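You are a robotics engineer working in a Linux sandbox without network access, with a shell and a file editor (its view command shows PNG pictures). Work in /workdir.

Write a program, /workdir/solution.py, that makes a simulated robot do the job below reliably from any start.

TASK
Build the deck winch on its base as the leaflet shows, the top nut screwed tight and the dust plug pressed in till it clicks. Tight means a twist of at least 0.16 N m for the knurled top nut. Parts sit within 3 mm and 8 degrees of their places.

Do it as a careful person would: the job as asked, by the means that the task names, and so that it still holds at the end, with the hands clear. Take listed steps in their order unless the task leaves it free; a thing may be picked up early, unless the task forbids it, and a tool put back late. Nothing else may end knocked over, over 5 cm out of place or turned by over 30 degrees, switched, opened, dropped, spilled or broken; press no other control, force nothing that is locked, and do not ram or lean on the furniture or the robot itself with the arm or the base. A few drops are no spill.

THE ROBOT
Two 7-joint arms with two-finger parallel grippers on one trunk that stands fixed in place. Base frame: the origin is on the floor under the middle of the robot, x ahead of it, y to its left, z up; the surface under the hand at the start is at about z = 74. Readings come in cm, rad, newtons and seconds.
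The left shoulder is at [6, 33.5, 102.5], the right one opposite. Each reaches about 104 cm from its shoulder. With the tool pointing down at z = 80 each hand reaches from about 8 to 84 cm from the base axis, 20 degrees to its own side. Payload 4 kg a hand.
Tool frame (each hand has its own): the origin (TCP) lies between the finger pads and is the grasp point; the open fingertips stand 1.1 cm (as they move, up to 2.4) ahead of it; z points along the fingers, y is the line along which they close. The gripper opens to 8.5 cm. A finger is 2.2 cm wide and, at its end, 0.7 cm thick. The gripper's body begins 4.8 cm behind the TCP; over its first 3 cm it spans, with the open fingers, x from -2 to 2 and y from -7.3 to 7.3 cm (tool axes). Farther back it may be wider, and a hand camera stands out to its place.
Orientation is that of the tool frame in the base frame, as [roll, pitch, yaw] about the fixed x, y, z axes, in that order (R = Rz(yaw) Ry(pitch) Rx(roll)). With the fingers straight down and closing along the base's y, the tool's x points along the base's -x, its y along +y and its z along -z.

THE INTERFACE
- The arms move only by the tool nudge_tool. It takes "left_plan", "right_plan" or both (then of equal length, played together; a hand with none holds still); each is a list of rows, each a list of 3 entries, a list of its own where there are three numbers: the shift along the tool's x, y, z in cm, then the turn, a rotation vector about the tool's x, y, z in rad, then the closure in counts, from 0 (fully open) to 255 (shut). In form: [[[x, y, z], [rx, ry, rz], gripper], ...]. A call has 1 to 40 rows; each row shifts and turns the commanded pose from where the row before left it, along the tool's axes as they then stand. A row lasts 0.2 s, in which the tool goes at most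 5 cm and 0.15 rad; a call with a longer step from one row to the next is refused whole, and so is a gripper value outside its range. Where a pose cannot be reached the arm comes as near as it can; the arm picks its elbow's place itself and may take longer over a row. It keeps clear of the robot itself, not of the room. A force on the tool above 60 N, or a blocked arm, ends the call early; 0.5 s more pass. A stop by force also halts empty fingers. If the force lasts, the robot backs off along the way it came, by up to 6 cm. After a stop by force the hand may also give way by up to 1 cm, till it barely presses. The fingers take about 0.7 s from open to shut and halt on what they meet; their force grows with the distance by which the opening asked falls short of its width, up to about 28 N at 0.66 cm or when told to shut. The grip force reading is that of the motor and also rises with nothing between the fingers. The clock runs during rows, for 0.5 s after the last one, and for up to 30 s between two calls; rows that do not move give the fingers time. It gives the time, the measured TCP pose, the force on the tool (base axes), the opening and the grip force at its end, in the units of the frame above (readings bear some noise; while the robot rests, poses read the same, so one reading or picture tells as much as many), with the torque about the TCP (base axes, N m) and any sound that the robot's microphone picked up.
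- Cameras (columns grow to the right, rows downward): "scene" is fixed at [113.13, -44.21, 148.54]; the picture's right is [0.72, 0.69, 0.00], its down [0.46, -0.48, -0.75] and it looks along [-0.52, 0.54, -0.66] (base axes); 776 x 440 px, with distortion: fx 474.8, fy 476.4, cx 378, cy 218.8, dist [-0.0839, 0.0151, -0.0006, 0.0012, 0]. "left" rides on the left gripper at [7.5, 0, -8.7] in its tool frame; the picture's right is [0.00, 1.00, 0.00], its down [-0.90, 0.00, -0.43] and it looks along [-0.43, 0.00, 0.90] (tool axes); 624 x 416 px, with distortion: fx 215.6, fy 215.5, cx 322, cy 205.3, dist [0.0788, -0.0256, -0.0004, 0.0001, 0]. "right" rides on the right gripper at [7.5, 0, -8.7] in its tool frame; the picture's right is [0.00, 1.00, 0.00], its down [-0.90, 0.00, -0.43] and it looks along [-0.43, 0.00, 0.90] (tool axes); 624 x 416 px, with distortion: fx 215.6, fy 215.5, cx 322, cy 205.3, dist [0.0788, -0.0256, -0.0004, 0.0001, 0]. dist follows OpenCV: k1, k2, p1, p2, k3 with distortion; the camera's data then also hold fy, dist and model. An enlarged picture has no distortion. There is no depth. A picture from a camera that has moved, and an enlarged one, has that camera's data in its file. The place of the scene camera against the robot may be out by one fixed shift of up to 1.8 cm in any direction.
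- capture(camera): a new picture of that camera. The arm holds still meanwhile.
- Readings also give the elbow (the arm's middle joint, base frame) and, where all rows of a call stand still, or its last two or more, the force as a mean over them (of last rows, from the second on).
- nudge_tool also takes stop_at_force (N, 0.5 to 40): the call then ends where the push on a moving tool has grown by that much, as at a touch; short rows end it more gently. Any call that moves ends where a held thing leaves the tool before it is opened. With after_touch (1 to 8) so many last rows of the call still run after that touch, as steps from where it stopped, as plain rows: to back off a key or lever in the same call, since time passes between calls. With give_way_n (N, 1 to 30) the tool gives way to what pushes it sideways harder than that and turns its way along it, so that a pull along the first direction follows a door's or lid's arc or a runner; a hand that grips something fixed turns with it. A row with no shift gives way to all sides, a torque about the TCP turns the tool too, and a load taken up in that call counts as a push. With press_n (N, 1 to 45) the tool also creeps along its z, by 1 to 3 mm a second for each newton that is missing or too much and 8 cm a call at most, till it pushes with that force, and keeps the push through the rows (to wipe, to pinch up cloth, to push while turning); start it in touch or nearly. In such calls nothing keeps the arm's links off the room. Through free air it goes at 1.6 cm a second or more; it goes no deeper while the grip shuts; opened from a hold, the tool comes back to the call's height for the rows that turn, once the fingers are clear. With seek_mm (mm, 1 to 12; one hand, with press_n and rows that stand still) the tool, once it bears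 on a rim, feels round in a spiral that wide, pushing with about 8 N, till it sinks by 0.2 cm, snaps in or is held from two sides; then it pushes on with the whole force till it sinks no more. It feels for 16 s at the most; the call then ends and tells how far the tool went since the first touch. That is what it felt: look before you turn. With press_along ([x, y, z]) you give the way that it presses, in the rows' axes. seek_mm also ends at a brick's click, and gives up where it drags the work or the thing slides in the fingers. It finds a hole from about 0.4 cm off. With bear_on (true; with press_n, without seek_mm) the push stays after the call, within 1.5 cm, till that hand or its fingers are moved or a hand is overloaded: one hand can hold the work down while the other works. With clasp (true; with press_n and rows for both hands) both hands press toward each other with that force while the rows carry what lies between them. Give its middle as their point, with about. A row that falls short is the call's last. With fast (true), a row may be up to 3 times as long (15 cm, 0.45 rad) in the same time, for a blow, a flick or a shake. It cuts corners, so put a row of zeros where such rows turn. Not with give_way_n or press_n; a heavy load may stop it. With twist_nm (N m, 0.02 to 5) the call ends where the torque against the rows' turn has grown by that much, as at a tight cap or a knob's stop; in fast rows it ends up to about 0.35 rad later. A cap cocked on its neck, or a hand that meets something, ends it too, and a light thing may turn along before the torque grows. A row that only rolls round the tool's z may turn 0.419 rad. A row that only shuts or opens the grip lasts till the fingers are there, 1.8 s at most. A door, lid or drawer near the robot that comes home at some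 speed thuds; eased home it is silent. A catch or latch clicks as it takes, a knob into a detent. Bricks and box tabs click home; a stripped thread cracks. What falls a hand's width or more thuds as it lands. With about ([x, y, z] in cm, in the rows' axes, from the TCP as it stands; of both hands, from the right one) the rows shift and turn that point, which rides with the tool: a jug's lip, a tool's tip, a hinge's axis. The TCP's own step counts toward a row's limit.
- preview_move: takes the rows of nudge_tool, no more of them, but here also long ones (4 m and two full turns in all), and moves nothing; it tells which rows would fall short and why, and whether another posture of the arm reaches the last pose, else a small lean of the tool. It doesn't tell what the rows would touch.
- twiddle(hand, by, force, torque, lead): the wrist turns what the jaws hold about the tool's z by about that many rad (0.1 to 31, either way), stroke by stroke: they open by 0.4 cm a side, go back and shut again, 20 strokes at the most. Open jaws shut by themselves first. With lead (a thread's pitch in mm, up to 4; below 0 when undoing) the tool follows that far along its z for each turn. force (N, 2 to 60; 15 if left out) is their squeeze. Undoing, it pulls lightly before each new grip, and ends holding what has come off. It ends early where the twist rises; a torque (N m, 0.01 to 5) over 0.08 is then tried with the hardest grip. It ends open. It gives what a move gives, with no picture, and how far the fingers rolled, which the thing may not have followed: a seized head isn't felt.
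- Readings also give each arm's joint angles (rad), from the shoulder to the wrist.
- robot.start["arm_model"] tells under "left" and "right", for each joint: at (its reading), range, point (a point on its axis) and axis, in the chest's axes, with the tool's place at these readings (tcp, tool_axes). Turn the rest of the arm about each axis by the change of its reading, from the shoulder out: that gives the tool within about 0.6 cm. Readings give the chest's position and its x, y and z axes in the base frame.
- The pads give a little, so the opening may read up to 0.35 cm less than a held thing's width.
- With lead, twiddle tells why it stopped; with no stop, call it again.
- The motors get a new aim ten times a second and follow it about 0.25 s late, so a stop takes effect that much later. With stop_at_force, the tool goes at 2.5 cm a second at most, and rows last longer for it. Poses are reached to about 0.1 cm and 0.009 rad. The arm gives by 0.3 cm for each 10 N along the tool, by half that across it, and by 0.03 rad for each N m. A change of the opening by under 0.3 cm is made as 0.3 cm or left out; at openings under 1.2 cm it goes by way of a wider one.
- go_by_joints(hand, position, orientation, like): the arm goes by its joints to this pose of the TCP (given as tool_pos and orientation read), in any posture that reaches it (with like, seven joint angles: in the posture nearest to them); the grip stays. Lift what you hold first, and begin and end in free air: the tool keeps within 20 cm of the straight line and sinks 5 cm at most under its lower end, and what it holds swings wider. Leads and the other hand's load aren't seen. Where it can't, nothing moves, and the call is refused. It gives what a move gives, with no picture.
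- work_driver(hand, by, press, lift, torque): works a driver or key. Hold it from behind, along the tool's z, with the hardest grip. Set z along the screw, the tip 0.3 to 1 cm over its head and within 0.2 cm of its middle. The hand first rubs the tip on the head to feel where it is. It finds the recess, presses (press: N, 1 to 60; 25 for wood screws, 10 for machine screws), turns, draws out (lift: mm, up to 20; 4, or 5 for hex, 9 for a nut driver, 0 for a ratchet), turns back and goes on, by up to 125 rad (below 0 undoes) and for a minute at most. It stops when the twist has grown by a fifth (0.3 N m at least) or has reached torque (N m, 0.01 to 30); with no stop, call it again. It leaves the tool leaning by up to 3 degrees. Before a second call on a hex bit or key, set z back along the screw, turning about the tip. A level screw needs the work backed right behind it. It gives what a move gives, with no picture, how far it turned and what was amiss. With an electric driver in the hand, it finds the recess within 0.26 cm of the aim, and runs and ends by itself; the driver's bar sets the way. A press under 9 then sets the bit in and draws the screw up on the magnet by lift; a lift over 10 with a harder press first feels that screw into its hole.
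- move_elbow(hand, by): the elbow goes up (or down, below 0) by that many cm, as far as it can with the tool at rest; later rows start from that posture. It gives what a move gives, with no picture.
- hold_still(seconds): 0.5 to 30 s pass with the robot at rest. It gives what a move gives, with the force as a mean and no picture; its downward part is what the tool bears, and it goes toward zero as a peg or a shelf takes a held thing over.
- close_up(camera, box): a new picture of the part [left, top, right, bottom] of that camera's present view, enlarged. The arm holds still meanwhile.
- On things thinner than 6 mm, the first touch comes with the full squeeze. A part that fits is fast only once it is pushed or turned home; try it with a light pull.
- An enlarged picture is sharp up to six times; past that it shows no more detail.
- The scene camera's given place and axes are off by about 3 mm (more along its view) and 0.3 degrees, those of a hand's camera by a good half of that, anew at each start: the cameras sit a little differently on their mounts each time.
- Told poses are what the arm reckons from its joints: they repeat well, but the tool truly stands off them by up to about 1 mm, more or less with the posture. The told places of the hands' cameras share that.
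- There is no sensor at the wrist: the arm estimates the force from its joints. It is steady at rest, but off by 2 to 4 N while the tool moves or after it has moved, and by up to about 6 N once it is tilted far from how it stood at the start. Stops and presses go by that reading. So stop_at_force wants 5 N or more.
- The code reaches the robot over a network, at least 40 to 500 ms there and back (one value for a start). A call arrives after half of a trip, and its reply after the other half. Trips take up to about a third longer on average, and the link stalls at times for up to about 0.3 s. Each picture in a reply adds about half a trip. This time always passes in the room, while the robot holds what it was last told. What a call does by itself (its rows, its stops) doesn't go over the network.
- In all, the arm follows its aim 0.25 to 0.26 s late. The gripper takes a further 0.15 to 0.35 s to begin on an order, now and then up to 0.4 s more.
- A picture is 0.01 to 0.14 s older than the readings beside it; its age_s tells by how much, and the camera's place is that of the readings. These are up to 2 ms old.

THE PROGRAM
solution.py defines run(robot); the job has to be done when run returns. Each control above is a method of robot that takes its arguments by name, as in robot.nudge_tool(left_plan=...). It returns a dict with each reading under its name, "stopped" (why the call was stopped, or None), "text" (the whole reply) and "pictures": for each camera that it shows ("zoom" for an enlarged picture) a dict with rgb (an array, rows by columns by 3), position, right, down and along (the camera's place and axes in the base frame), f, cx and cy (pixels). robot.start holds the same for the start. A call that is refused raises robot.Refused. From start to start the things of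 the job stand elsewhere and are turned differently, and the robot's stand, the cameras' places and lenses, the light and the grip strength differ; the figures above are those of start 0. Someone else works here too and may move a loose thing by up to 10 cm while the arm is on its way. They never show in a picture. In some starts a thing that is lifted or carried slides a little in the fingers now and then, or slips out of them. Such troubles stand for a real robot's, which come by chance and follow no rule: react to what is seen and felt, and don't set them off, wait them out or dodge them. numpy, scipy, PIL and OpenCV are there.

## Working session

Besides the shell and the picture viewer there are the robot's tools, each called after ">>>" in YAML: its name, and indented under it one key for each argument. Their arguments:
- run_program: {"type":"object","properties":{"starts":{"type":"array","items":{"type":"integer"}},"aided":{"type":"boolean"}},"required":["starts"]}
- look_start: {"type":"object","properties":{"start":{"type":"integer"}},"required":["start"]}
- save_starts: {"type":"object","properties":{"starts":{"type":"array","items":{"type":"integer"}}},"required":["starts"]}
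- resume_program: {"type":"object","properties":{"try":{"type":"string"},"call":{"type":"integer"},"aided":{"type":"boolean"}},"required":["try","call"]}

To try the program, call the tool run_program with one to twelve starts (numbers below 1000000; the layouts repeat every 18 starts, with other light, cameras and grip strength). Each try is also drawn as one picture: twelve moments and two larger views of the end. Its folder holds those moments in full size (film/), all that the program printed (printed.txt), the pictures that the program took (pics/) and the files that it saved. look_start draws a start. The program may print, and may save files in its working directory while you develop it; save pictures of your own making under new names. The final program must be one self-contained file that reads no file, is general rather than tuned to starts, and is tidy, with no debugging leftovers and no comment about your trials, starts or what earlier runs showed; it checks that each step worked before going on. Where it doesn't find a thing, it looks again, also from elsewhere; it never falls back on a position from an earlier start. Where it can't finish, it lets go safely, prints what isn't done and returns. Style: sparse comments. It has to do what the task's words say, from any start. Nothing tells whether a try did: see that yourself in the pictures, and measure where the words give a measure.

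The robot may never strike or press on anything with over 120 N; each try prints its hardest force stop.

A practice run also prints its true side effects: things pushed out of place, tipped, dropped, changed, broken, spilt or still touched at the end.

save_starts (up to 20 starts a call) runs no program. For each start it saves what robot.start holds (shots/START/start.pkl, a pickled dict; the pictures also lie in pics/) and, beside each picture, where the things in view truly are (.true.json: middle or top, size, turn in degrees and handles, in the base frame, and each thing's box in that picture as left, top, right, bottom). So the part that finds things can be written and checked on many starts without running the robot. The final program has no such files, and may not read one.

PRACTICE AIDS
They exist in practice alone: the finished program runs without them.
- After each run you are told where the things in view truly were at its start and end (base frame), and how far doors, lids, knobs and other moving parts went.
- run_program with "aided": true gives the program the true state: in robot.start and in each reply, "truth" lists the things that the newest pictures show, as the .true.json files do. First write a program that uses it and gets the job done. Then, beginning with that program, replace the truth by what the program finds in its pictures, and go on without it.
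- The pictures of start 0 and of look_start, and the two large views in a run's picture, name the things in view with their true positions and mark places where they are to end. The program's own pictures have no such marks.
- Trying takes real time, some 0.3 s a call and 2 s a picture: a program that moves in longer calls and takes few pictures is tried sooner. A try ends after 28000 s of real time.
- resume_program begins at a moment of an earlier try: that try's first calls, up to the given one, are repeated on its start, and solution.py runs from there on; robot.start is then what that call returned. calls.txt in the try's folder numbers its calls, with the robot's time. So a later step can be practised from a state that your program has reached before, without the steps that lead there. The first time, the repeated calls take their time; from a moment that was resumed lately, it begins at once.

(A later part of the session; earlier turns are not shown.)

```bash
cd /workdir; cat dev/p6_job.py
```

```text
# ---------------------------------------------------------------- the job

Step = collections.namedtuple("Step", "part y home entry")
# Heights of each part's foot over the bench: when it rests in its place, and as it begins to enter.
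STEPS = [Step(PIN, PIN_CIRCLE, 1.8, DISC), Step(PIN, -PIN_CIRCLE, 1.8, DISC),
         Step(GEAR, PIN_CIRCLE, DISC, 4.3), Step(GEAR, -PIN_CIRCLE, DISC, 4.3),
         Step(WASHER, 0, COLLAR, POST), Step(BEARING, 0, 4.7, POST), Step(SPACER, 0, 6.5, POST),
         Step(BEARING, 0, 7.7, POST), Step(SHAFT, 0, 5.8, POST), Step(DRUM, 0, 2.8, 12.2),
         Step(NUT, 0, 10.5, 12.2), Step(PLUG, 0, 11.45, 12.2)]
NUT_TRAVEL, NUT_PITCH, NUT_TORQUE = 0.6, 2, 0.3
TOUCH = 8
PATIENCE = 14
CLEAR, FAINT = 0.15, 0.08
HUNT = [ZERO, ZERO] + [rot(EZ * angle * DEG) @ EX * 0.17 for angle in (0, 180, 120, 300, 240, 60)]
OVERVIEWS = np.array([(45.5, 37, 25, 0), (45.5, 12, 0, 0), (63, 12, 180, 25), (63, 37, 180, 25)])
ELSEWHERE = np.array([(0, 0, 0, 0), (2, -4, 0, 0), (-2, 4, 0, 0)])


class Job:
    def __init__(self, robot):
        self.link, self.bench = Link(robot), Bench()
        self.arms = [Arm(self.link, name) for name in SIDE]
        self.mishap = None
        self.surveys, self.screwed, self.done = 0, 0.0, 0

    def use(self, arm):
        for other in self.arms:
            if other is not arm:
                other.park(self.bench.room())

    def clear_hands(self):
        for arm in self.arms:
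            try:
                if arm.grip:
                    self.put_aside(arm)
            finally:
                if arm.grip:
                    arm.release()
        for arm in self.arms:
            arm.park(None if self.bench.others is None else self.bench.room())

    # -- looking

    def survey(self):
        self.clear_hands()
        views, places = [], OVERVIEWS + ELSEWHERE[self.surveys % len(ELSEWHERE)]
        self.surveys += 1
        for arm in self.arms:
            shots = []
            arm.open_to(OPEN)
            for place in places:
                arm.move(arm.aloft(*place), settle=True)
                if arm.calibration < 0.58:
                    arm.calibrate()
                shots += [(picture, arm.frame()) for picture in (arm.picture(), arm.picture([0, 0, 40], 20))]
            arm.park()
            views += [View(picture, tool @ arm.mount, tool) for picture, tool in shots]
        self.bench.read(views)
        note("survey", [(t.part.name, t.frame.o.round(1).tolist()) for t in self.bench.loose])

    def inspect(self, point, half, seen=()):
        """A close picture of a point, from above or from another side than those seen; None if out of reach."""
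        room, found = self.bench.room(), []
        for arm, yaw, tilt in itertools.product(self.arms, YAWS[::2], np.array([-5, 12, 25, 45]) * DEG):
            pose = np.r_[point - attitude(yaw, tilt) @ arm.mount([0, 0, 20]), yaw, tilt]
            rise = max(safe_heights(room, bulk(OPEN), pose[None])[0] - pose[2], 0)
            (pose,), (cost,) = arm.judge(raised(pose, rise)[None], 0)
            sameness = sum(max(1 - norm(tool_frame(pose)(arm.mount.o) - view.camera.o) / 18, 0) for view in seen)
            found.append((cost + 0.3 * rise + 3 * abs(tilt - 25 * DEG) * (not seen) + 8 * sameness + arm.parked
                          + 0.2 * abs(pose[3] - arm.pose()[3]), arm, pose))
        for cost, arm, pose in sorted(found, key=lambda option: option[0])[:12]:
            if cost < 100 and arm.way(room, bulk(OPEN), pose):
                self.use(arm)
                arm.travel(room, pose, opening=OPEN)
                view = arm.look(point, half)
                arm.raise_elbow()
                return view
        return None

    def gauge_base(self):
        """The base, seen from near by, gives the bench's height."""
        bench = self.bench
        view = self.inspect(bench.base(EZ * DISC), 7.5)
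        frame, support = best_of(fit([view] if view else [], BASE, bench.base.moved(EZ * z), FLAT + SPIN + shifts(EZ), 0.5)
                                 for z in (-0.3, 0, 0.3))
        note("gauge", frame.o, rotvec(frame.R), support)
        if support < 0.3:
            self.clear_hands()
            self.bench = Bench()
            raise Trouble("the base is not where it seemed to be")
        for thing in bench.loose:
            thing.frame = thing.frame.moved(EZ * (frame.o[2] - bench.level))
        bench.base, bench.level = frame, frame.o[2]

    def seek(self, seat, places):
        """Looks at places, each from three sides, till it has made out the part that belongs on a seat."""
        best, done = (0.0, None), []
        for point in places:
            if best[0] < CLEAR and all(norm(point - other) > 5 for other in done):
                done.append(point)
                views = []
                for _ in range(3):
                    views += filter(None, [self.inspect(point, 8, views)])
                if len(views) > 1:
                    likeness, thing = self.bench.identify(views, seat, point)
                    best = max(best, (likeness * 0.98 ** (len(done) - 1), thing), key=lambda pair: pair[0])
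        if best[0] < FAINT:
            raise Trouble(f"the {seat.part.name} is not to be seen", weight=1 + len(done) // 3, where=places[0])
        return best[1]

    def look_again(self, thing, seat):
        self.bench.loose.remove(thing)
        self.bench.adopt(self.seek(seat, [thing.middle()]))

    def approach(self, carry):
        """Brings the hand over a thing and looks; gives the pose to take it in, or None if it looks otherwise."""
        arm, thing, part = carry.arm, carry.thing, carry.thing.part
        self.use(arm)
        arm.travel(self.bench.room(), carry.pick, opening=carry.grip.opening)
        view, shape = arm.look(thing.middle(), part.size + 2.5), Group(thing.frame, [thing], self.bench.built())
        frame, support = fit([view], shape, thing.frame, FLAT, 0.7)
        tipped = fit([view], shape, frame, FLAT + turns(frame, frame(EZ * part.height), EX, EY), 0.1, 20.0, rough=0.05)[0]
        note(" look", frame.o - thing.frame.o, norm(rotvec(tipped.R @ frame.R.T)) / DEG, support)
        plain = support > (0.33 if part.two_way else 0.45) and norm(rotvec(tipped.R @ frame.R.T)) < PLUMB
        if not (plain or thing.sure and support > 0.2):
            return None
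        pose, thing.frame = carry.pick + np.r_[frame.o - thing.frame.o, 0, 0], frame
        return pose

    def regauge(self, arm):
        """Looks at the held part and measures how it sits in the fingers; gives the picture."""
        part, tool = arm.grip.part, arm.frame()
        frame = tool @ arm.grip.held()
        view = arm.look(frame(EZ * part.height / 3), max(3.4, part.radius + 1.2, part.height / 1.5))
        pinch, (x, y, z) = frame(EZ * np.mean(part.band)), frame.R.T
        moves, stiffness, tries = shifts(x, 0.15 * y, z) + turns(frame, pinch, y), np.array([0, 0, 1500, 1500.0]), []
        leans = np.arange(-0.36, 0.37, 0.06 if part.size > 2 else 0.12)
        for slide, lean, reach in [(0, 0, 0.35), *itertools.product((0, -0.8, -0.4, 0.4), leans, [0.8])]:
            start = frame.moved(z * slide + np.cross(y * lean, frame.o - pinch), y * lean)
            found, support = fit([view], part, start, moves, reach, stiffness, margin=-0.02)
            tries.append((found, support - 0.13 * (reach - 0.35) - 0.1 * abs(slide) - 0.2 * abs(lean)))
        found, support = best_of(tries)
        lean = rotvec(frame.R.T @ found.R)[1]
        note(" hold", frame.inverse()(found.o), lean / DEG, support, tries[0][1])
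        if support > 0.2:
            if abs(lean) < 2.5 * DEG:
                start = Frame(found(EZ * np.mean(part.band)) - z * np.mean(part.band), frame.R)
                found, lean = fit([view], part, start, moves[:3], 0.2, stiffness[:3], margin=-0.02)[0], 0
            tilt = arm.grip.tilt - lean
            arm.grip = arm.grip.amended(tilt, -attitude(0, tilt) @ tool.inverse()(found.o))
        return view

    def sight(self, arm, view, seat):
        """Where the seat is, as this picture shows the base and what is on it."""
        base, held = self.bench.base, Thing(arm.grip.part, arm.frame() @ arm.grip.held())
        frame, support = fit([view], Group(base, self.bench.built(), [held]), base, FLAT + shifts(EZ), 0.3,
                             np.array([0, 0, 1500.0]))
        note(" base", frame.o - base.o, support)
        return seat.frame.o + (frame.o - base.o) * (support > 0.25)

    def shows(self, arm, thing):
        """Whether the hand's camera shows a thing in its place."""
        view = arm.look(thing.middle(), max(3.4, thing.part.radius + 1.2))
        others = [other for other in self.bench.built() if other is not thing]
        frame, support = fit([view], Group(thing.frame, [thing], others), thing.frame, FLAT + shifts(EZ), 0.3)
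        note(" check", frame.o - thing.frame.o, support, contrast([view], thing, others))
        return support > 0.2 and norm(frame.o - thing.frame.o) < 0.27

    # -- handling

    def take(self, carry, pose):
        arm, thing, part, grip = carry.arm, carry.thing, carry.thing.part, carry.grip
        if norm((pose - arm.pose())[:2]) > 0.3:
            arm.move(np.r_[pose[:2], arm.pose()[2], pose[3:]], 1.0)
        tips = pose[2] + underside(grip.width, grip.opening, round(pose[4], 2))[:, 2].min()
        heights = thing.points()[:, 2]
        arm.move(raised(pose, max(heights.max() - tips, 0) + 0.8), 2.5)
        # The pads' edges are rounded, so a thin thing is taken as deep as the ground lets them go.
        deeper = np.clip(tips - thing.middle()[2] + 0.5, 0, 0.6) if part is WASHER or np.ptp(heights) < 1 else 0
        touched = arm.move(raised(pose, -deeper), 0.5, settle=True, touch=TOUCH)
        note(" down", arm.pose() - pose, touched, arm.reading("contact_force"), "deeper", deeper)
        self.bench.misses.append((thing, pose))
        if touched and arm.pose()[2] > pose[2] + 0.3:
            raise Trouble(f"the fingers met something above the {part.name}", where=thing.middle())
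        if norm(carry.slide):
            arm.move(arm.pose() + np.r_[carry.slide + 0.1 * EZ, 0, 0], 0.15, settle=True, touch=TOUCH - 1)
            note(" slide", carry.slide, arm.pose() - pose, arm.reading("contact_force"))
        for higher in (0.2, 0.4, 0.6, 0.6):
            arm.jaws(SHUT)
            note(" shut", arm.width(), arm.pose() - pose, arm.reading("contact_force"))
            shut, lean = arm.pose(), pose[4] - grip.tilt
            arm.grip = grip.amended(shut[4] - lean, grip.offset + (shut - pose)[:3] @ leaning(pose[3], lean) * [1, 0, 1])
            if not -0.45 < arm.width() - grip.width < 0.25:
                break
            if not arm.lift(1.5, 0.5, touch=18) and arm.pose()[2] > shut[2] + 0.7:
                self.bench.misses.pop()
                return self.bench.loose.remove(thing)
            # The pads have caught the part's stand as well.
            arm.release()
            arm.move(raised(shut, higher), 0.5, settle=True)
        if arm.grip:
            arm.release()
        raise Trouble(f"the jaws did not get the {part.name}", where=thing.middle())

    def aim(self, arm, foot, yaw):
        """Brings the held part's foot to a point."""
        for _ in range(3):
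            arm.move(arm.grip.pose(foot, yaw), 1.0, settle=True)
            if norm((arm.foot() - foot)[:2]) < 0.05:
                break

    def insert(self, carry):
        arm, seat, part, yaw = carry.arm, carry.seat, carry.thing.part, carry.put[3]
        hover, self.link.clicked = seat.frame.o + EZ * (seat.entry + 0.9), False
        # A seat beside the post is best approached from outside.
        outward = (hover - self.bench.base.o) * [1, 1, 0]
        arm.travel(self.bench.room(), arm.grip.pose(hover + outward, yaw), arm.grip.pose(hover, yaw), carry.put)
        if norm((arm.foot() - hover)[:2]) > 1:
            arm.move(arm.grip.pose(np.r_[hover[:2], arm.foot()[2]], yaw), 1.0)
        for attempt, aside in enumerate(HUNT):
            arm.move(arm.grip.pose(hover, yaw), 2.0, settle=True)
            foot = self.sight(arm, self.regauge(arm), seat)
            self.aim(arm, foot + aside + EZ * (seat.entry + 0.6), yaw)
            touched = arm.lift(foot[2] - arm.foot()[2] - 0.3, 0.4, settle=True, touch=TOUCH + 3 * bool(attempt))
            above = arm.foot()[2] - foot[2]
            note(" sink", arm.foot() - foot, touched, arm.reading("contact_force"), arm.width())
            if above < min(seat.entry - 0.3, 1.0):
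                return
            if 0.35 < abs(above - seat.entry) < 1.0:
                # It stands on the rim, which tells how low it hangs in the fingers.
                arm.grip = arm.grip.amended(arm.grip.tilt, arm.grip.offset + EZ * (above - seat.entry))
            arm.lift(hover[2] - arm.foot()[2])
        raise Trouble(f"the {part.name} does not go in")

    def set_down(self, arm, grip, pose):
        """Puts the held part where a grip would hold it in a pose."""
        place, lean = tool_frame(pose) @ grip.held(), pose[4] - grip.tilt
        arm.travel(self.bench.room(), pose)
        arm.move(arm.grip.pose(place.o + EZ * 1.8, pose[3], lean), 2.0, settle=True)
        self.regauge(arm)
        arm.move(arm.grip.pose(place.o + EZ * 1.8, pose[3], lean), 1.0)
        arm.lift(-2.05, 0.3, settle=True, touch=TOUCH - 2)
        note(" set down", arm.foot() - place.o, arm.reading("contact_force"))
        thing = Thing(grip.part, Frame(np.r_[arm.foot()[:2], place.o[2]], place.R))
        self.let_go(arm)
        self.bench.loose.append(thing)

    def put_aside(self, arm):
        """Puts what the hand holds on a bare place, or at the last on what is under it."""
        room, grip = self.bench.room(), arm.grip
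        thing, points = Thing(grip.part, Frame(arm.foot())), bulk(arm.width(), grip)
        for _ in range(3):
            for seat in itertools.chain(*(free_seats([arm], self.bench, thing, lying) for lying in (False, True))):
                poses, costs = free_poses(room, grip, stances(Thing(grip.part, seat.frame.moved(EZ * 1.2))))
                poses, awkward = arm.judge(raised(poses, -1.2), TRAVEL)
                for pose in poses[np.argsort(costs + awkward + 0.3 * abs(poses[:, 3] - arm.pose()[3]))[:3]]:
                    if arm.way(room, points, pose):
                        return self.set_down(arm, grip, pose)
            arm.back_off(room, points)
        arm.lift(self.bench.level - arm.foot()[2], 0.4, touch=TOUCH)
        self.bench.loose.append(Thing(grip.part, Frame(arm.foot())))
        self.let_go(arm)

    def let_go(self, arm):
        arm.release()
        arm.lift(2.0, 0.7, settle=True)

    def fit_part(self, step):
        bench, part = self.bench, step.part
        seat = Seat(part, Frame(bench.base([0, step.y, step.home])), step.entry - step.home)
        while sum(thing.part is part for thing in bench.loose + bench.fitted) < COUNTS[part]:
            thing = self.seek(seat, bench.hiding_places(seat, bench.base.o if self.mishap is None else self.mishap))
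            if seat.holds(thing):
                return bench.fitted.append(seat)
            bench.adopt(thing)
        carry = self.pick_for(seat)
        self.insert(carry)
        if part is PLUG:
            self.press(carry.arm)
        self.let_go(carry.arm)
        if not self.shows(carry.arm, seat) and not seat.holds(self.seek(seat, [seat.middle()])):
            raise Trouble(f"the {part.name} is not in its place")
        bench.fitted.append(seat)

    def pick_for(self, seat):
        """Takes a part in a grip that suits its seat, by way of other places where it has to."""
        bench, part = self.bench, seat.part
        for _ in range(8):
            things = [thing for thing in bench.loose if thing.part is part]
            on_base = [thing for thing in things if abs(bench.base.inverse()(thing.middle())[:2]).max() < 7]
            things = on_base or things
            carry = first_carry(self.arms, bench, things, seat) or any_pinch(self.arms, bench, things[0])
            if carry is None and things[0].sure:
                raise Trouble(f"the {part.name} cannot be taken", weight=3)
            if carry is None:
                self.look_again(things[0], seat)
                continue
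            note("take", part.name, carry.arm.name, carry.thing.middle(), "cost", carry.cost, "grip", carry.grip.offset, carry.grip.tilt / DEG, "pick", carry.pick[3:] / DEG, "put", *(["PINCH", carry.grip.width, carry.slide] if carry.seat is None else [carry.put[:3], carry.put[3:] / DEG]), "direct" * (carry.seat is seat))
            pose = self.approach(carry)
            if pose is None:
                bench.misses.append((carry.thing, carry.pick))
                self.look_again(carry.thing, seat)
                continue
            self.take(carry, pose)
            if carry.seat is seat:
                return carry
            if carry.seat:
                self.set_down(carry.arm, carry.grip, carry.put)
            else:
                self.put_aside(carry.arm)
                self.look_again(bench.loose[-1], seat)
        raise Trouble(f"the {part.name} does not come to hand")

    def reach_over(self, thing, height, opening):
        """Brings a hand upright over a fitted thing, the fingertips a little above a height on it."""
        room, grip, found = self.bench.room(), Grip(thing.part, 0.0, EZ * (height + tip_ahead(opening))), []
        for arm in self.arms:
            poses, costs = arm.judge(np.array([grip.pose(thing.frame.o, yaw) for yaw in YAWS]), 2.0)
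            costs += 0.5 * abs(poses[:, 3] - arm.mid_yaw) + 0.3 * abs(poses[:, 3] - arm.pose()[3]) + arm.parked
            found += [(cost, arm, pose) for cost, pose in zip(costs, poses)]
        for _, arm, pose in sorted(found, key=lambda option: option[0])[:20]:
            if arm.way(room, bulk(opening), pose):
                self.use(arm)
                arm.travel(room, pose, opening=opening)
                arm.move(raised(pose, 1.5), 1.0, settle=True)
                return arm, pose
        raise Trouble(f"the {thing.part.name} is out of reach")

    def tighten(self, nut):
        arm, pose = self.reach_over(nut, 0.45 - min(self.screwed, NUT_TRAVEL), NUT.width + SLACK)
        arm.move(pose, 0.5, settle=True, touch=TOUCH)
        for _ in range(5):
            reply = arm.call("twiddle", hand=arm.name, by=12.0, force=25, torque=NUT_TORQUE, lead=NUT_PITCH)
            self.screwed += reply["fingers rolled"] / (2 * math.pi) * NUT_PITCH / 10
            tight = "torque asked" in (reply["stopped"] or "")
            note(" twiddle", self.screwed, reply["stopped"], arm.pose(), reply.get("heard"))
            if tight:
                break
        arm.open_to(arm.width())
        arm.lift(2.0, 0.7, settle=True)
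        down = Thing(NUT, nut.frame.moved(-EZ * NUT_TRAVEL))
        if not tight or not (self.shows(arm, down) or self.screwed > 0.8 * NUT_TRAVEL):
            raise Trouble("the top nut is not down tight", weight=3)
        nut.frame = down.frame

    def press(self, arm):
        for force in (16, 24, 32):
            if not self.link.clicked:
                arm.lift(-3.0, 0.2, settle=True, touch=force)
                note(" press", arm.pose(), arm.reading("contact_force"), self.link.readings.get("heard"))

    def push_home(self, plug):
        """Presses with the shut fingertips on a plug that has not clicked yet."""
        arm, _ = self.reach_over(plug, PLUG.height, 0.0)
        self.press(arm)
        arm.lift(2.0, 0.7, settle=True)
        if not self.link.clicked:
            raise Trouble("the dust plug did not click", weight=5)

    # -- the whole

    def persist(self, action, *arguments):
        """Does something; after each trouble it clears the hands, surveys the bench anew and tries again."""
        patience = PATIENCE
        while patience > 0:
            try:
                if patience < PATIENCE or not self.surveys:
                    self.survey()
                return action(*arguments)
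            except Trouble as trouble:
                note("TROUBLE", trouble, trouble.where)
                print(f"Trouble: {trouble}.")
                patience -= trouble.weight
                if trouble.where is not None:
                    self.mishap = trouble.where
        raise GiveUp

    def build(self):
        self.persist(self.gauge_base)
        for step in STEPS:
            self.persist(self.fit_part, step)
            if step.part is NUT:
                self.persist(self.tighten, self.bench.fitted[-1])
            if step.part is PLUG and not self.link.clicked:
                self.persist(self.push_home, self.bench.fitted[-1])
            self.done += 1

    def withdraw(self):
        for _ in range(4):
            try:
                return self.clear_hands()
            except Trouble as trouble:
                print(f"Trouble: {trouble}.")


def run(robot):
    job = Job(robot)
    try:
        job.build()
        print("The winch is built.")
    except GiveUp:
        print(f"Gave up. Not done: {', '.join(step.part.name for step in STEPS[job.done:])}.")
    finally:
        job.withdraw()
```

```bash
cd /workdir; cat dev/p3_survey.py
```

```text
# ---------------------------------------------------------------- finding things

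CELL = 0.2
SHOULDER, REACH = (6, 33.5), 100


class Raster:
    """A level grid over the bench; rows run along x, columns along y."""

    def __init__(self, low, high):
        self.low = np.array(low, float)
        self.shape = tuple(int(n) for n in np.ceil((np.array(high) - self.low) / CELL))
        self.xy = self.low + CELL * np.moveaxis(np.indices(self.shape), 0, 2)

    def index(self, points):
        i, j = (np.clip((points[..., k] - self.low[k]) / CELL + 0.5, 0, self.shape[k] - 1).astype(int) for k in (0, 1))
        return i * self.shape[1] + j

    def warp(self, view, image, z):
        axes = np.stack([EY * CELL, EX * CELL, np.r_[self.low, z] - view.camera.o], 1)
        return cv2.warpPerspective(image, view.K @ view.camera.R.T @ axes, self.shape[::-1],
                                   flags=cv2.INTER_LINEAR | cv2.WARP_INVERSE_MAP)

    def share(self, views, colour, z):
        """For each cell at height z, how much of what sees it sees that colour; -1 where nothing does."""
        hits, looks = np.zeros((2,) + self.shape, np.float32)
        for view in views:
            along = view.camera.R[:, 2]
            depth = self.xy @ along[:2] + z * along[2] - view.camera.o @ along
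            weight = ((depth > 3) * np.minimum(view.K[0, 0] / np.maximum(depth, 3), 20) ** 2).astype(np.float32)
            hits += weight * self.warp(view, view.mask(colour), z)
            looks += weight * self.warp(view, view.mask("free"), z)
        return np.where(looks > 4, hits / np.maximum(looks, 4), -1)

    def peaks(self, score, floor, apart):
        score = score.copy()
        while score.max() > floor:
            i, j = np.unravel_index(score.argmax(), score.shape)
            yield self.xy[i, j], float(score[i, j])
            cv2.circle(score, (int(j), int(i)), int(apart / CELL), floor, -1)


def disc(radius):
    return cv2.getStructuringElement(cv2.MORPH_ELLIPSE, (2 * round(radius / CELL) + 1,) * 2)


def ring_mean(share, inner, outer):
    """The mean of a share over a ring about each cell, and how much of that ring was seen."""
    n = int(outer / CELL) + 1
    r = np.hypot(*np.mgrid[-n:n + 1, -n:n + 1]) * CELL
    kernel = (np.clip((outer - r) / CELL + 0.5, 0, 1) * np.clip((r - inner) / CELL + 0.5 + (inner == 0), 0, 1))
    kernel = (kernel / kernel.sum()).astype(np.float32)
    total, seen = (cv2.filter2D(m.astype(np.float32), -1, kernel, borderType=cv2.BORDER_CONSTANT)
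                   for m in (np.maximum(share, 0), share >= 0))
    return total / np.maximum(seen, 0.4)


def sharpest(views, point, n):
    seeing = [v for v in views if v.sees(np.array([point]))[0]]
    return sorted(seeing, key=lambda v: -v.scale(point))[:n]


def find_leaflet(views, raster, level):
    """Its foot is a straight white edge on the bench, with bare bench before it and at both its ends."""
    white, bench = (cv2.resize(np.maximum(raster.share(views, c, level + 0.3), 0), None, fx=0.25, fy=0.25,
                               interpolation=cv2.INTER_AREA) for c in ("white", "bench"))
    i, j = np.mgrid[-32:33, -32:33] * 4 * CELL
    best = 0.0, None
    for yaw in np.arange(0, 360, 3) * DEG:
        x, y = i * math.cos(yaw) + j * math.sin(yaw), abs(j * math.cos(yaw) - i * math.sin(yaw))
        inside, front = (x < 0) & (x > -2.4) & (y < SHEET_HALF), (x > 0) & (x < 2.4) & (y < SHEET_HALF)
        ends = (abs(x) < 2) & (y > SHEET_HALF) & (y < SHEET_HALF + 2.5)
        score = sum(cv2.filter2D(m, -1, (w * k / k.sum()).astype(np.float32), borderType=cv2.BORDER_CONSTANT)
                    for m, k, w in ((white, inside, 0.6), (bench, front, 0.3), (bench, ends, 0.1)))
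        if score.max() > best[0]:
            cell = np.array(np.unravel_index(score.argmax(), score.shape))
            best = float(score.max()), Frame(np.r_[raster.low + (4 * cell + 1.5) * CELL, level], rot(EZ * yaw))
    if best[0] < 0.65:
        return None
    wide = [v for v in views if v.K[0, 0] < 300]
    return fit(wide, SHEET, best[1], FLAT + [(ZERO, EZ * 0.05)], 1.5)[0]


def find_base(views, raster, level):
    share = raster.share(views, "brass", level + DISC)
    score = ring_mean(share, 0, 5.3) - ring_mean(share, 5.8, 8)
    for xy, _ in raster.peaks(score, 0.4, 6):
        near = sharpest(views, np.r_[xy, level + DISC], 6)
        frame, _ = best_of(fit(near[:2], BASE, Frame(np.r_[xy, level], rot(EZ * yaw)), FLAT + SPIN, 0.8)
                           for yaw in np.arange(0, 180, 6) * DEG)
        frame, support = fit(near, BASE, frame, FLAT + SPIN + shifts(EZ), 0.3)
        if support > 0.3:
            return frame
    return None


def standing_parts(views, raster, part, level, allowed):
    """Places where the pictures look like that part standing at a level, as (support, thing)."""
    z, inner, outer = part.spot
    share = raster.share(views, part.colour, level + z)
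    edge = part.radius if part is DRUM else max(r for r, h in part.outline if h > z - 0.3)
    score = ring_mean(share, inner, outer) - ring_mean(share, edge + 0.25, edge + 0.9)
    found = []
    for xy, _ in itertools.islice(raster.peaks(score * allowed, 0.4, part.radius + 0.4), 20):
        near = sharpest(views, np.r_[xy, level + z], 4)
        frame = fit(near, part, Frame(np.r_[xy, level]), FLAT, 0.5 + 0.1 * part.radius)[0]
        support = sum(fit([view], part, frame, FLAT, 0.3)[1] for view in near) / max(len(near), 2)
        found.append((support, Thing(part, frame)))
    return found


def other_things(views, raster, level, known):
    """Heights of all else: the most that fits the silhouettes, and flat tops for the small blocks."""
    solid, heights = ~known, np.zeros(raster.shape, np.float32)
    steps = (0.1, 0.5, 1, 1.5, 2, 3, 4, 6, 8)
    for low, high in zip(steps, steps[1:]):
        solid = solid & (raster.share(views, "bench", level + low) < 0.12)
        heights[solid] = high
    n, labels, stats, _ = cv2.connectedComponentsWithStats((heights > 0).astype(np.uint8))
    area = stats[:, cv2.CC_STAT_AREA] * CELL ** 2
    heights[area[labels] < 0.3] = 0
    for i in np.flatnonzero((area > 10) & (area < 80)):
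        middle, size, turn = cv2.minAreaRect(cv2.findNonZero((labels == i).astype(np.uint8)))
        if stats[i, cv2.CC_STAT_AREA] < 0.8 * size[0] * size[1]:
            continue
        corners = cv2.boxPoints(((0, 0), np.add(size, 1), turn))[:, ::-1] * CELL
        top = Wires([line(np.r_[a, 0], np.r_[b, 0], 20) for a, b in zip(corners, np.roll(corners, 1, 0))])
        foot = np.r_[raster.low + CELL * np.array(middle[::-1]), level]
        near, tops = sharpest(views, foot, 6), np.arange(0.8, 4.1, 0.2)
        support = [fit(near, top, Frame(foot + EZ * z), FLAT, 0.1)[1] for z in tops]
        if max(support) > 0.4:
            outline = np.round(cv2.boxPoints((middle, size, turn))).astype(np.int32)
            cv2.fillConvexPoly(heights, outline, tops[np.argmax(support)] + 0.15)
    return heights


class Thing:
    """A part in a place; it is `sure` once it has been made out from several sides."""

    def __init__(self, part, frame, sure=False):
        self.part, self.frame, self.sure = part, frame, sure

    def middle(self):
        return self.frame([0, 0, self.part.height / 2])

    def points(self):
        return self.frame(self.part.cloud)


def some(points, n):
    return points[np.linspace(0, len(points) - 1, n).astype(int)]


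def lowest(points, cell):
    """The lowest of the points in each upright column of a width."""
    order = np.argsort(points[:, 2])
    return points[order[np.unique((np.round(points[:, :2] / cell) * cell)[order], axis=0, return_index=True)[1]]]


def rough_places(views, raster, grounds, part, point, allowed):
    """Tries a part in every attitude, let down on the ground about a point; gives the best matches first."""
    blur, centre, found = max(0.12, 0.08 * part.size), EZ * part.height / 2, []
    every = (slice(None, None, int(blur / CELL) + 1),) * 2
    cells, face = raster.xy[every][allowed[every]], some(part.cloud, 25) - centre
    fields = [view.nearness(blur * view.scale(point), part.colour) for view in views]
    for lean in np.arange(0, 91 if part.two_way else 181, 15) * DEG:
        for heading in np.linspace(0, 2 * math.pi, max(1, round(24 * math.sin(lean))), endpoint=False):
            R = leaning(heading, lean)
            skin = lowest((part.cloud - centre) @ R.T, 3 * blur)
            under = raster.index(cells[:, None] + skin[:, :2])
            middles = np.concatenate([np.c_[cells, (ground.take(under) - skin[:, 2]).max(1)] for ground in grounds])
            middles = np.unique(middles.round(1), axis=0)
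            score = np.zeros(len(middles))
            for view, field in zip(views, fields):
                points, tangents = (some(a, 50) for a in part.edges((view.camera.o - point) @ R + centre))
                points, tangents = (points - centre) @ R.T, tangents @ R.T
                du, dv = (view.pixels(point + points + 0.01 * tangents) - view.pixels(point + points)).T
                layer = np.float32(np.r_[np.round(np.arctan2(dv, du) * BINS / math.pi) % BINS, [BINS] * len(face)])
                points, rows = np.r_[points, face @ R.T], view.valid.shape[0]
                u, v, w = (np.float32((middles - view.camera.o) @ axis)[:, None] + np.float32(points @ axis)
                           for axis in view.K @ view.camera.R.T)
                score += cv2.remap(field, u / w, np.clip(v / w, 0, rows - 1) + rows * layer, cv2.INTER_NEAREST).mean(1)
            for _ in range(3):
                best = middles[score.argmax()]
                found.append((score.max(), Thing(part, Frame(best - R @ centre, R), True)))
                score[np.linalg.norm(middles - best, axis=1) < 1] = -9
    kept = []
    for _, thing in sorted(found, key=lambda pair: -pair[0]):
        if len(kept) < 20 and all(norm(thing.middle() - t.middle()) > 4 * blur
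                                  or abs(thing.frame.R[:, 2] @ t.frame.R[:, 2]) < 0.92 for t in kept):
            kept.append(thing)
    return kept


def refine(views, thing, others, ground, raster):
    """Fits a thing's place and tilt and lets it down; gives the share of its edges that is met."""
    for rough in (0.12, 0.06):
        frame = thing.frame
        moves = FLAT + shifts(EZ) + turns(frame, thing.middle(), *frame.R.T[:2])
        thing.frame, support = fit(views, Group(frame, [thing], others), frame, moves, 0.2, 20.0, rough=rough)
    gap = (thing.points()[:, 2] - ground.take(raster.index(thing.points()))).min()
    thing.frame = thing.frame.moved(-EZ * gap * (abs(gap) < 0.35))
    return support


def at_rest(views, thing, others, grounds, raster):
    """A thing fitted anew in the attitudes near its own in which it rests on level ground, as (support, thing)."""
    part, (x, y, z) = thing.part, thing.frame.R[:, 2]
    for lean in (0, *part.lying, math.pi):
        R = leaning(math.atan2(y, x), lean)
        laid = Thing(part, Frame(thing.middle() - R[:, 2] * part.height / 2, R), True)
        points = laid.points()
        low = points[points[:, 2] < points[:, 2].min() + 0.05]
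        rise = min((np.median(ground.take(raster.index(low))) - low[:, 2].min() for ground in grounds), key=abs)
        if R[:, 2] @ [x, y, z] > 0.82 and abs(rise) < 0.9:
            frame = laid.frame = laid.frame.moved(EZ * rise)
            moves = FLAT + turns(frame, laid.middle(), EZ)
            laid.frame, support = fit(views, Group(frame, [laid], others), frame, moves, 0.3, 20.0, rough=0.06)
            yield support, laid


def toothed(view, gear):
    """How plainly a picture shows a gear's 14 teeth, from 0 to 1."""
    angles = np.arange(112) * math.pi / 56
    face = GEAR.height * (gear.frame.inverse()(view.camera.o)[2] > 0)
    points = gear.frame(np.c_[1.28 * np.cos(angles), 1.28 * np.sin(angles), face + 0 * angles])
    light = np.log(view.read(view.rgb, view.pixels(points)).sum(1) + 30) * view.sees(points)
    return abs(np.mean(np.tanh(8 * (light - np.roll(light, 4))) * np.exp(14j * angles))) * math.pi / 2


def contrast(views, thing, others):
    """How much more of a thing's colour there is within its outline than about it; teeth count the same."""
    points, inside, outside = some(thing.points(), 300), [np.zeros(20)], [np.zeros(20)]
    for view in views:
        seen, colour, uv = view.sees(points), view.mask(thing.part.colour), view.pixels(points)
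        for other in others:
            local = other.frame.inverse()
            seen &= ~other.part.hides(local(points), local(view.camera.o))
        about = cv2.fillConvexPoly(np.ones(colour.shape, np.uint8), cv2.convexHull(np.int32(np.clip(uv, -9e3, 9e3))), 0)
        away = cv2.distanceTransform(about, cv2.DIST_L2, 3) / view.scale(thing.middle())
        inside.append(view.read(colour, uv)[seen])
        outside.append(colour[(away > 0.15) & (away < 0.5) & (view.mask("free") > 0)])
    teeth = [toothed(view, thing) - 0.2 for view in views if thing.part is GEAR]
    return max([np.concatenate(inside).mean() - np.concatenate(outside).mean()] + teeth)


class Bench:
    """What stands where. `others` are the heights of all that has no model, `fixed` the same as first seen."""

    def __init__(self):
        self.raster = Raster((20, -66), (106, 66))
        self.level = 74.0
        self.base = self.leaflet = self.others = self.fixed = self.top = None
        self.loose, self.doubtful, self.fitted, self.misses = [], [], [], []

    def within(self, frame):
        return np.moveaxis((self.raster.xy - frame.o[:2]) @ frame.R[:2, :2], 2, 0)

    def built(self):
        return [Thing(BASE, self.base)] + self.fitted

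    def missed(self, thing):
        """The hand's poses in the failed attempts on a thing."""
        return [pose for old, pose in self.misses if old.part is thing.part and norm(old.middle() - thing.middle()) < 1]

    def read(self, views):
        raster = self.raster
        self.leaflet = find_leaflet(views, raster, self.level) or self.leaflet
        self.base = self.base or find_base(views, raster, self.level)
        if self.base is None or self.leaflet is None:
            raise Trouble("the base or the leaflet is not to be seen")
        for view in views:
            view.blank(self.leaflet(SHEET_BULK))
        floor = np.maximum(raster.share(views, "bench", self.level + 0.1), 0)
        x, y = self.within(self.leaflet)
        sheet = (x < 1.5) & (x > -SHEET_DEPTH) & (abs(y) < SHEET_HALF + 2)
        labels = cv2.connectedComponents(np.pad(np.uint8((floor < 0.3) & ~sheet), 1, constant_values=1))[1]
        self.top = cv2.dilate(np.uint8(labels == labels[0, 0]), disc(2.5))[1:-1, 1:-1] == 0
        self.top &= ((x > 0) | ~sheet) & (np.linalg.norm(abs(raster.xy) - SHOULDER, axis=2) < REACH)
        plate = abs(self.within(self.base)).max(0)
        self.loose, self.doubtful = [], []
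        for part, count in COUNTS.items():
            count -= sum(thing.part is part for thing in self.fitted)
            allowed = self.top & (plate > 7) & (ring_mean(floor, part.radius + 0.3, part.radius + 1.5) > 0.3)
            levels = [] if not count else [0, STAND] if part is WASHER else [0]
            found = [(support - 0.15 * len(self.missed(thing)), thing) for z in levels
                     for support, thing in standing_parts(views, raster, part, self.level + z, allowed)]
            for support, thing in sorted(found, key=lambda pair: -pair[0]):
                if count and all(norm((thing.frame.o - t.frame.o)[:2]) > max(part.radius, t.part.radius) + 0.2
                                 for t in self.loose):
                    (self.loose if support > 0.39 else self.doubtful).append(thing)
                    count -= support > 0.39
        known = (plate < 7.4) | sheet
        for thing in self.loose:
            if thing.frame.o[2] < self.level + STAND / 2:
                known |= np.hypot(*self.within(thing.frame)) < thing.part.radius + 0.35
        self.others = other_things(views, raster, self.level, known)
        if self.fixed is None:
            self.fixed = self.others.copy()

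    def blobs(self, where):
        """The middles of the patches on the bench that might be a part."""
        _, _, stats, middles = cv2.connectedComponentsWithStats(np.uint8(where & self.top))
        return [np.r_[self.raster.low + CELL * middle[::-1], self.level + 1]
                for area, middle in zip(stats[:, cv2.CC_STAT_AREA] * CELL ** 2, middles) if 0.3 < area < 130]

    def hiding_places(self, seat, near):
        """Where to look for a part that went astray near a point, the likeliest first."""
        new = self.blobs(self.others > cv2.dilate(self.fixed, disc(0.6)) * 1.5)
        doubtful = [thing.middle() for thing in self.doubtful if thing.part is seat.part]
        below = np.r_[near[:2], self.level + 1]
        around = [below + rot(EZ * yaw) @ EX * 10 for yaw in YAWS[::4]]
        corners = [self.base([6 * x, 6 * y, PLATE]) for x, y in SIGNS]
        kinds = [(new, 0, 0.4), ([self.base(EZ * DISC), seat.middle()] + doubtful[:3], 4, 0.3),
                 ([below] + around + corners, 5, 1), (self.blobs(self.others > 0), 12, 1)]
        ranked = [(cost + rate * norm((point - near)[:2]), point) for points, cost, rate in kinds for point in points]
        return [point for _, point in sorted(ranked, key=lambda pair: pair[0])[:26]]

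    def identify(self, views, seat, point):
        """The best match for a part in close pictures of a point, be it on its seat, as (likeness, thing)."""
        part, raster, built = seat.part, self.raster, self.built()
        for view in views:
            view.mute(Group(self.base, built + self.loose), self.base)
        grounds = [self.heights(self.fixed), self.heights(0 * self.fixed)]
        allowed = self.top & (np.hypot(*self.within(Frame(point))) < 9)
        things = rough_places(views, raster, grounds, part, point, allowed) if allowed.sum() > 100 else []
        things += [Thing(part, seat.frame, True)] * (norm(seat.middle() - point) < 9)
        fits = []
        for thing in things:
            fits.append((refine(views, thing, built, grounds[1], raster), thing, 0.7))
            fits += [(*found, 1.0) for found in at_rest(views, thing, built, grounds, raster)]
        known = self.loose + [thing for thing in self.fitted if thing.part is part]
        x, y = self.within(self.leaflet)
        unlikely = (self.fixed > 0.3) | (grounds[1] > self.level + COLLAR + 0.2) | (x < 0.8) & (abs(y) < SHEET_HALF + 1)
        found = [(0.0, None)]
        for support, thing, chance in fits:
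            if all(norm(thing.middle() - other.middle()) > 0.5 for other in known):
                likeness = support * contrast(views, thing, built)
                if seat.holds(thing):
                    likeness = max(likeness + 0.05, support - 0.14)
                else:
                    likeness *= chance * (1 - 0.4 * unlikely.take(raster.index(thing.points())).mean())
                found.append((likeness * 0.7 ** len(self.missed(thing)), thing))
        return max(found, key=lambda pair: pair[0])

    def adopt(self, thing):
        """Takes a thing among the loose ones, and its shape out of the heights."""
        points, cover = thing.points(), np.zeros(self.raster.shape, np.uint8)
        cover.flat[self.raster.index(points)] = 1
        close, near = (cv2.dilate(cover, disc(gap)) > 0 for gap in (0.4, 1.2))
        self.fixed[close] = np.minimum(self.fixed[close], max(points[:, 2].min() - self.level, 0))
        self.others[near] = self.fixed[near]
        self.loose.append(thing)

    def heights(self, others, without=None, post=True):
        heights = others + np.float32(self.level)
        heights[abs(self.within(self.base)).max(0) < 7.05] = self.level + PLATE
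        x, y = self.within(self.leaflet)
        roof = np.minimum((0.3 - x) / SHEET_RUN, (x + SHEET_DEPTH + 1) / (SHEET_DEPTH - SHEET_RUN))
        np.maximum(heights, self.level + np.minimum(roof, 1) * SHEET_TOP * (abs(y) < SHEET_HALF + 0.3), out=heights)
        points = np.concatenate([self.base(BASE.cloud[post | (BASE.cloud[:, 2] <= COLLAR)])]
                                + [thing.points() for thing in self.loose + self.fitted if thing is not without])
        np.maximum.at(heights.reshape(-1), self.raster.index(points), points[:, 2])
        return heights

    def room(self, without=None, post=True):
        return Room(self, self.heights(self.others, without, post))


class Room:
    """The heights on the bench, widened by each of several gaps."""
    GAPS = (0.2, 0.4, 0.8, 1.4)

    def __init__(self, bench, heights):
        self.raster, self.level, self.leaflet = bench.raster, bench.level, bench.leaflet
        self.heights = np.stack([cv2.dilate(heights, disc(gap)).reshape(-1) for gap in self.GAPS])

    def clearance(self, points):
        """For each gap, how far sets of points stand over all that is near them."""
        return (points[..., 2].astype(np.float32) - self.heights.take(self.raster.index(points), 1)).min(-1)

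    def off_leaflet(self, points):
        x, y, z = self.leaflet.inverse()(points).T
        back = SHEET_DEPTH - SHEET_RUN
        faces = [(x * SHEET_TOP + z * SHEET_RUN) / math.hypot(SHEET_TOP, SHEET_RUN), z - SHEET_TOP,
                 (z * back - (x + SHEET_DEPTH) * SHEET_TOP) / math.hypot(SHEET_TOP, back)]
        return np.hypot(np.maximum(np.max(faces, 0), 0), np.maximum(abs(y) - SHEET_HALF, 0)).min()
```

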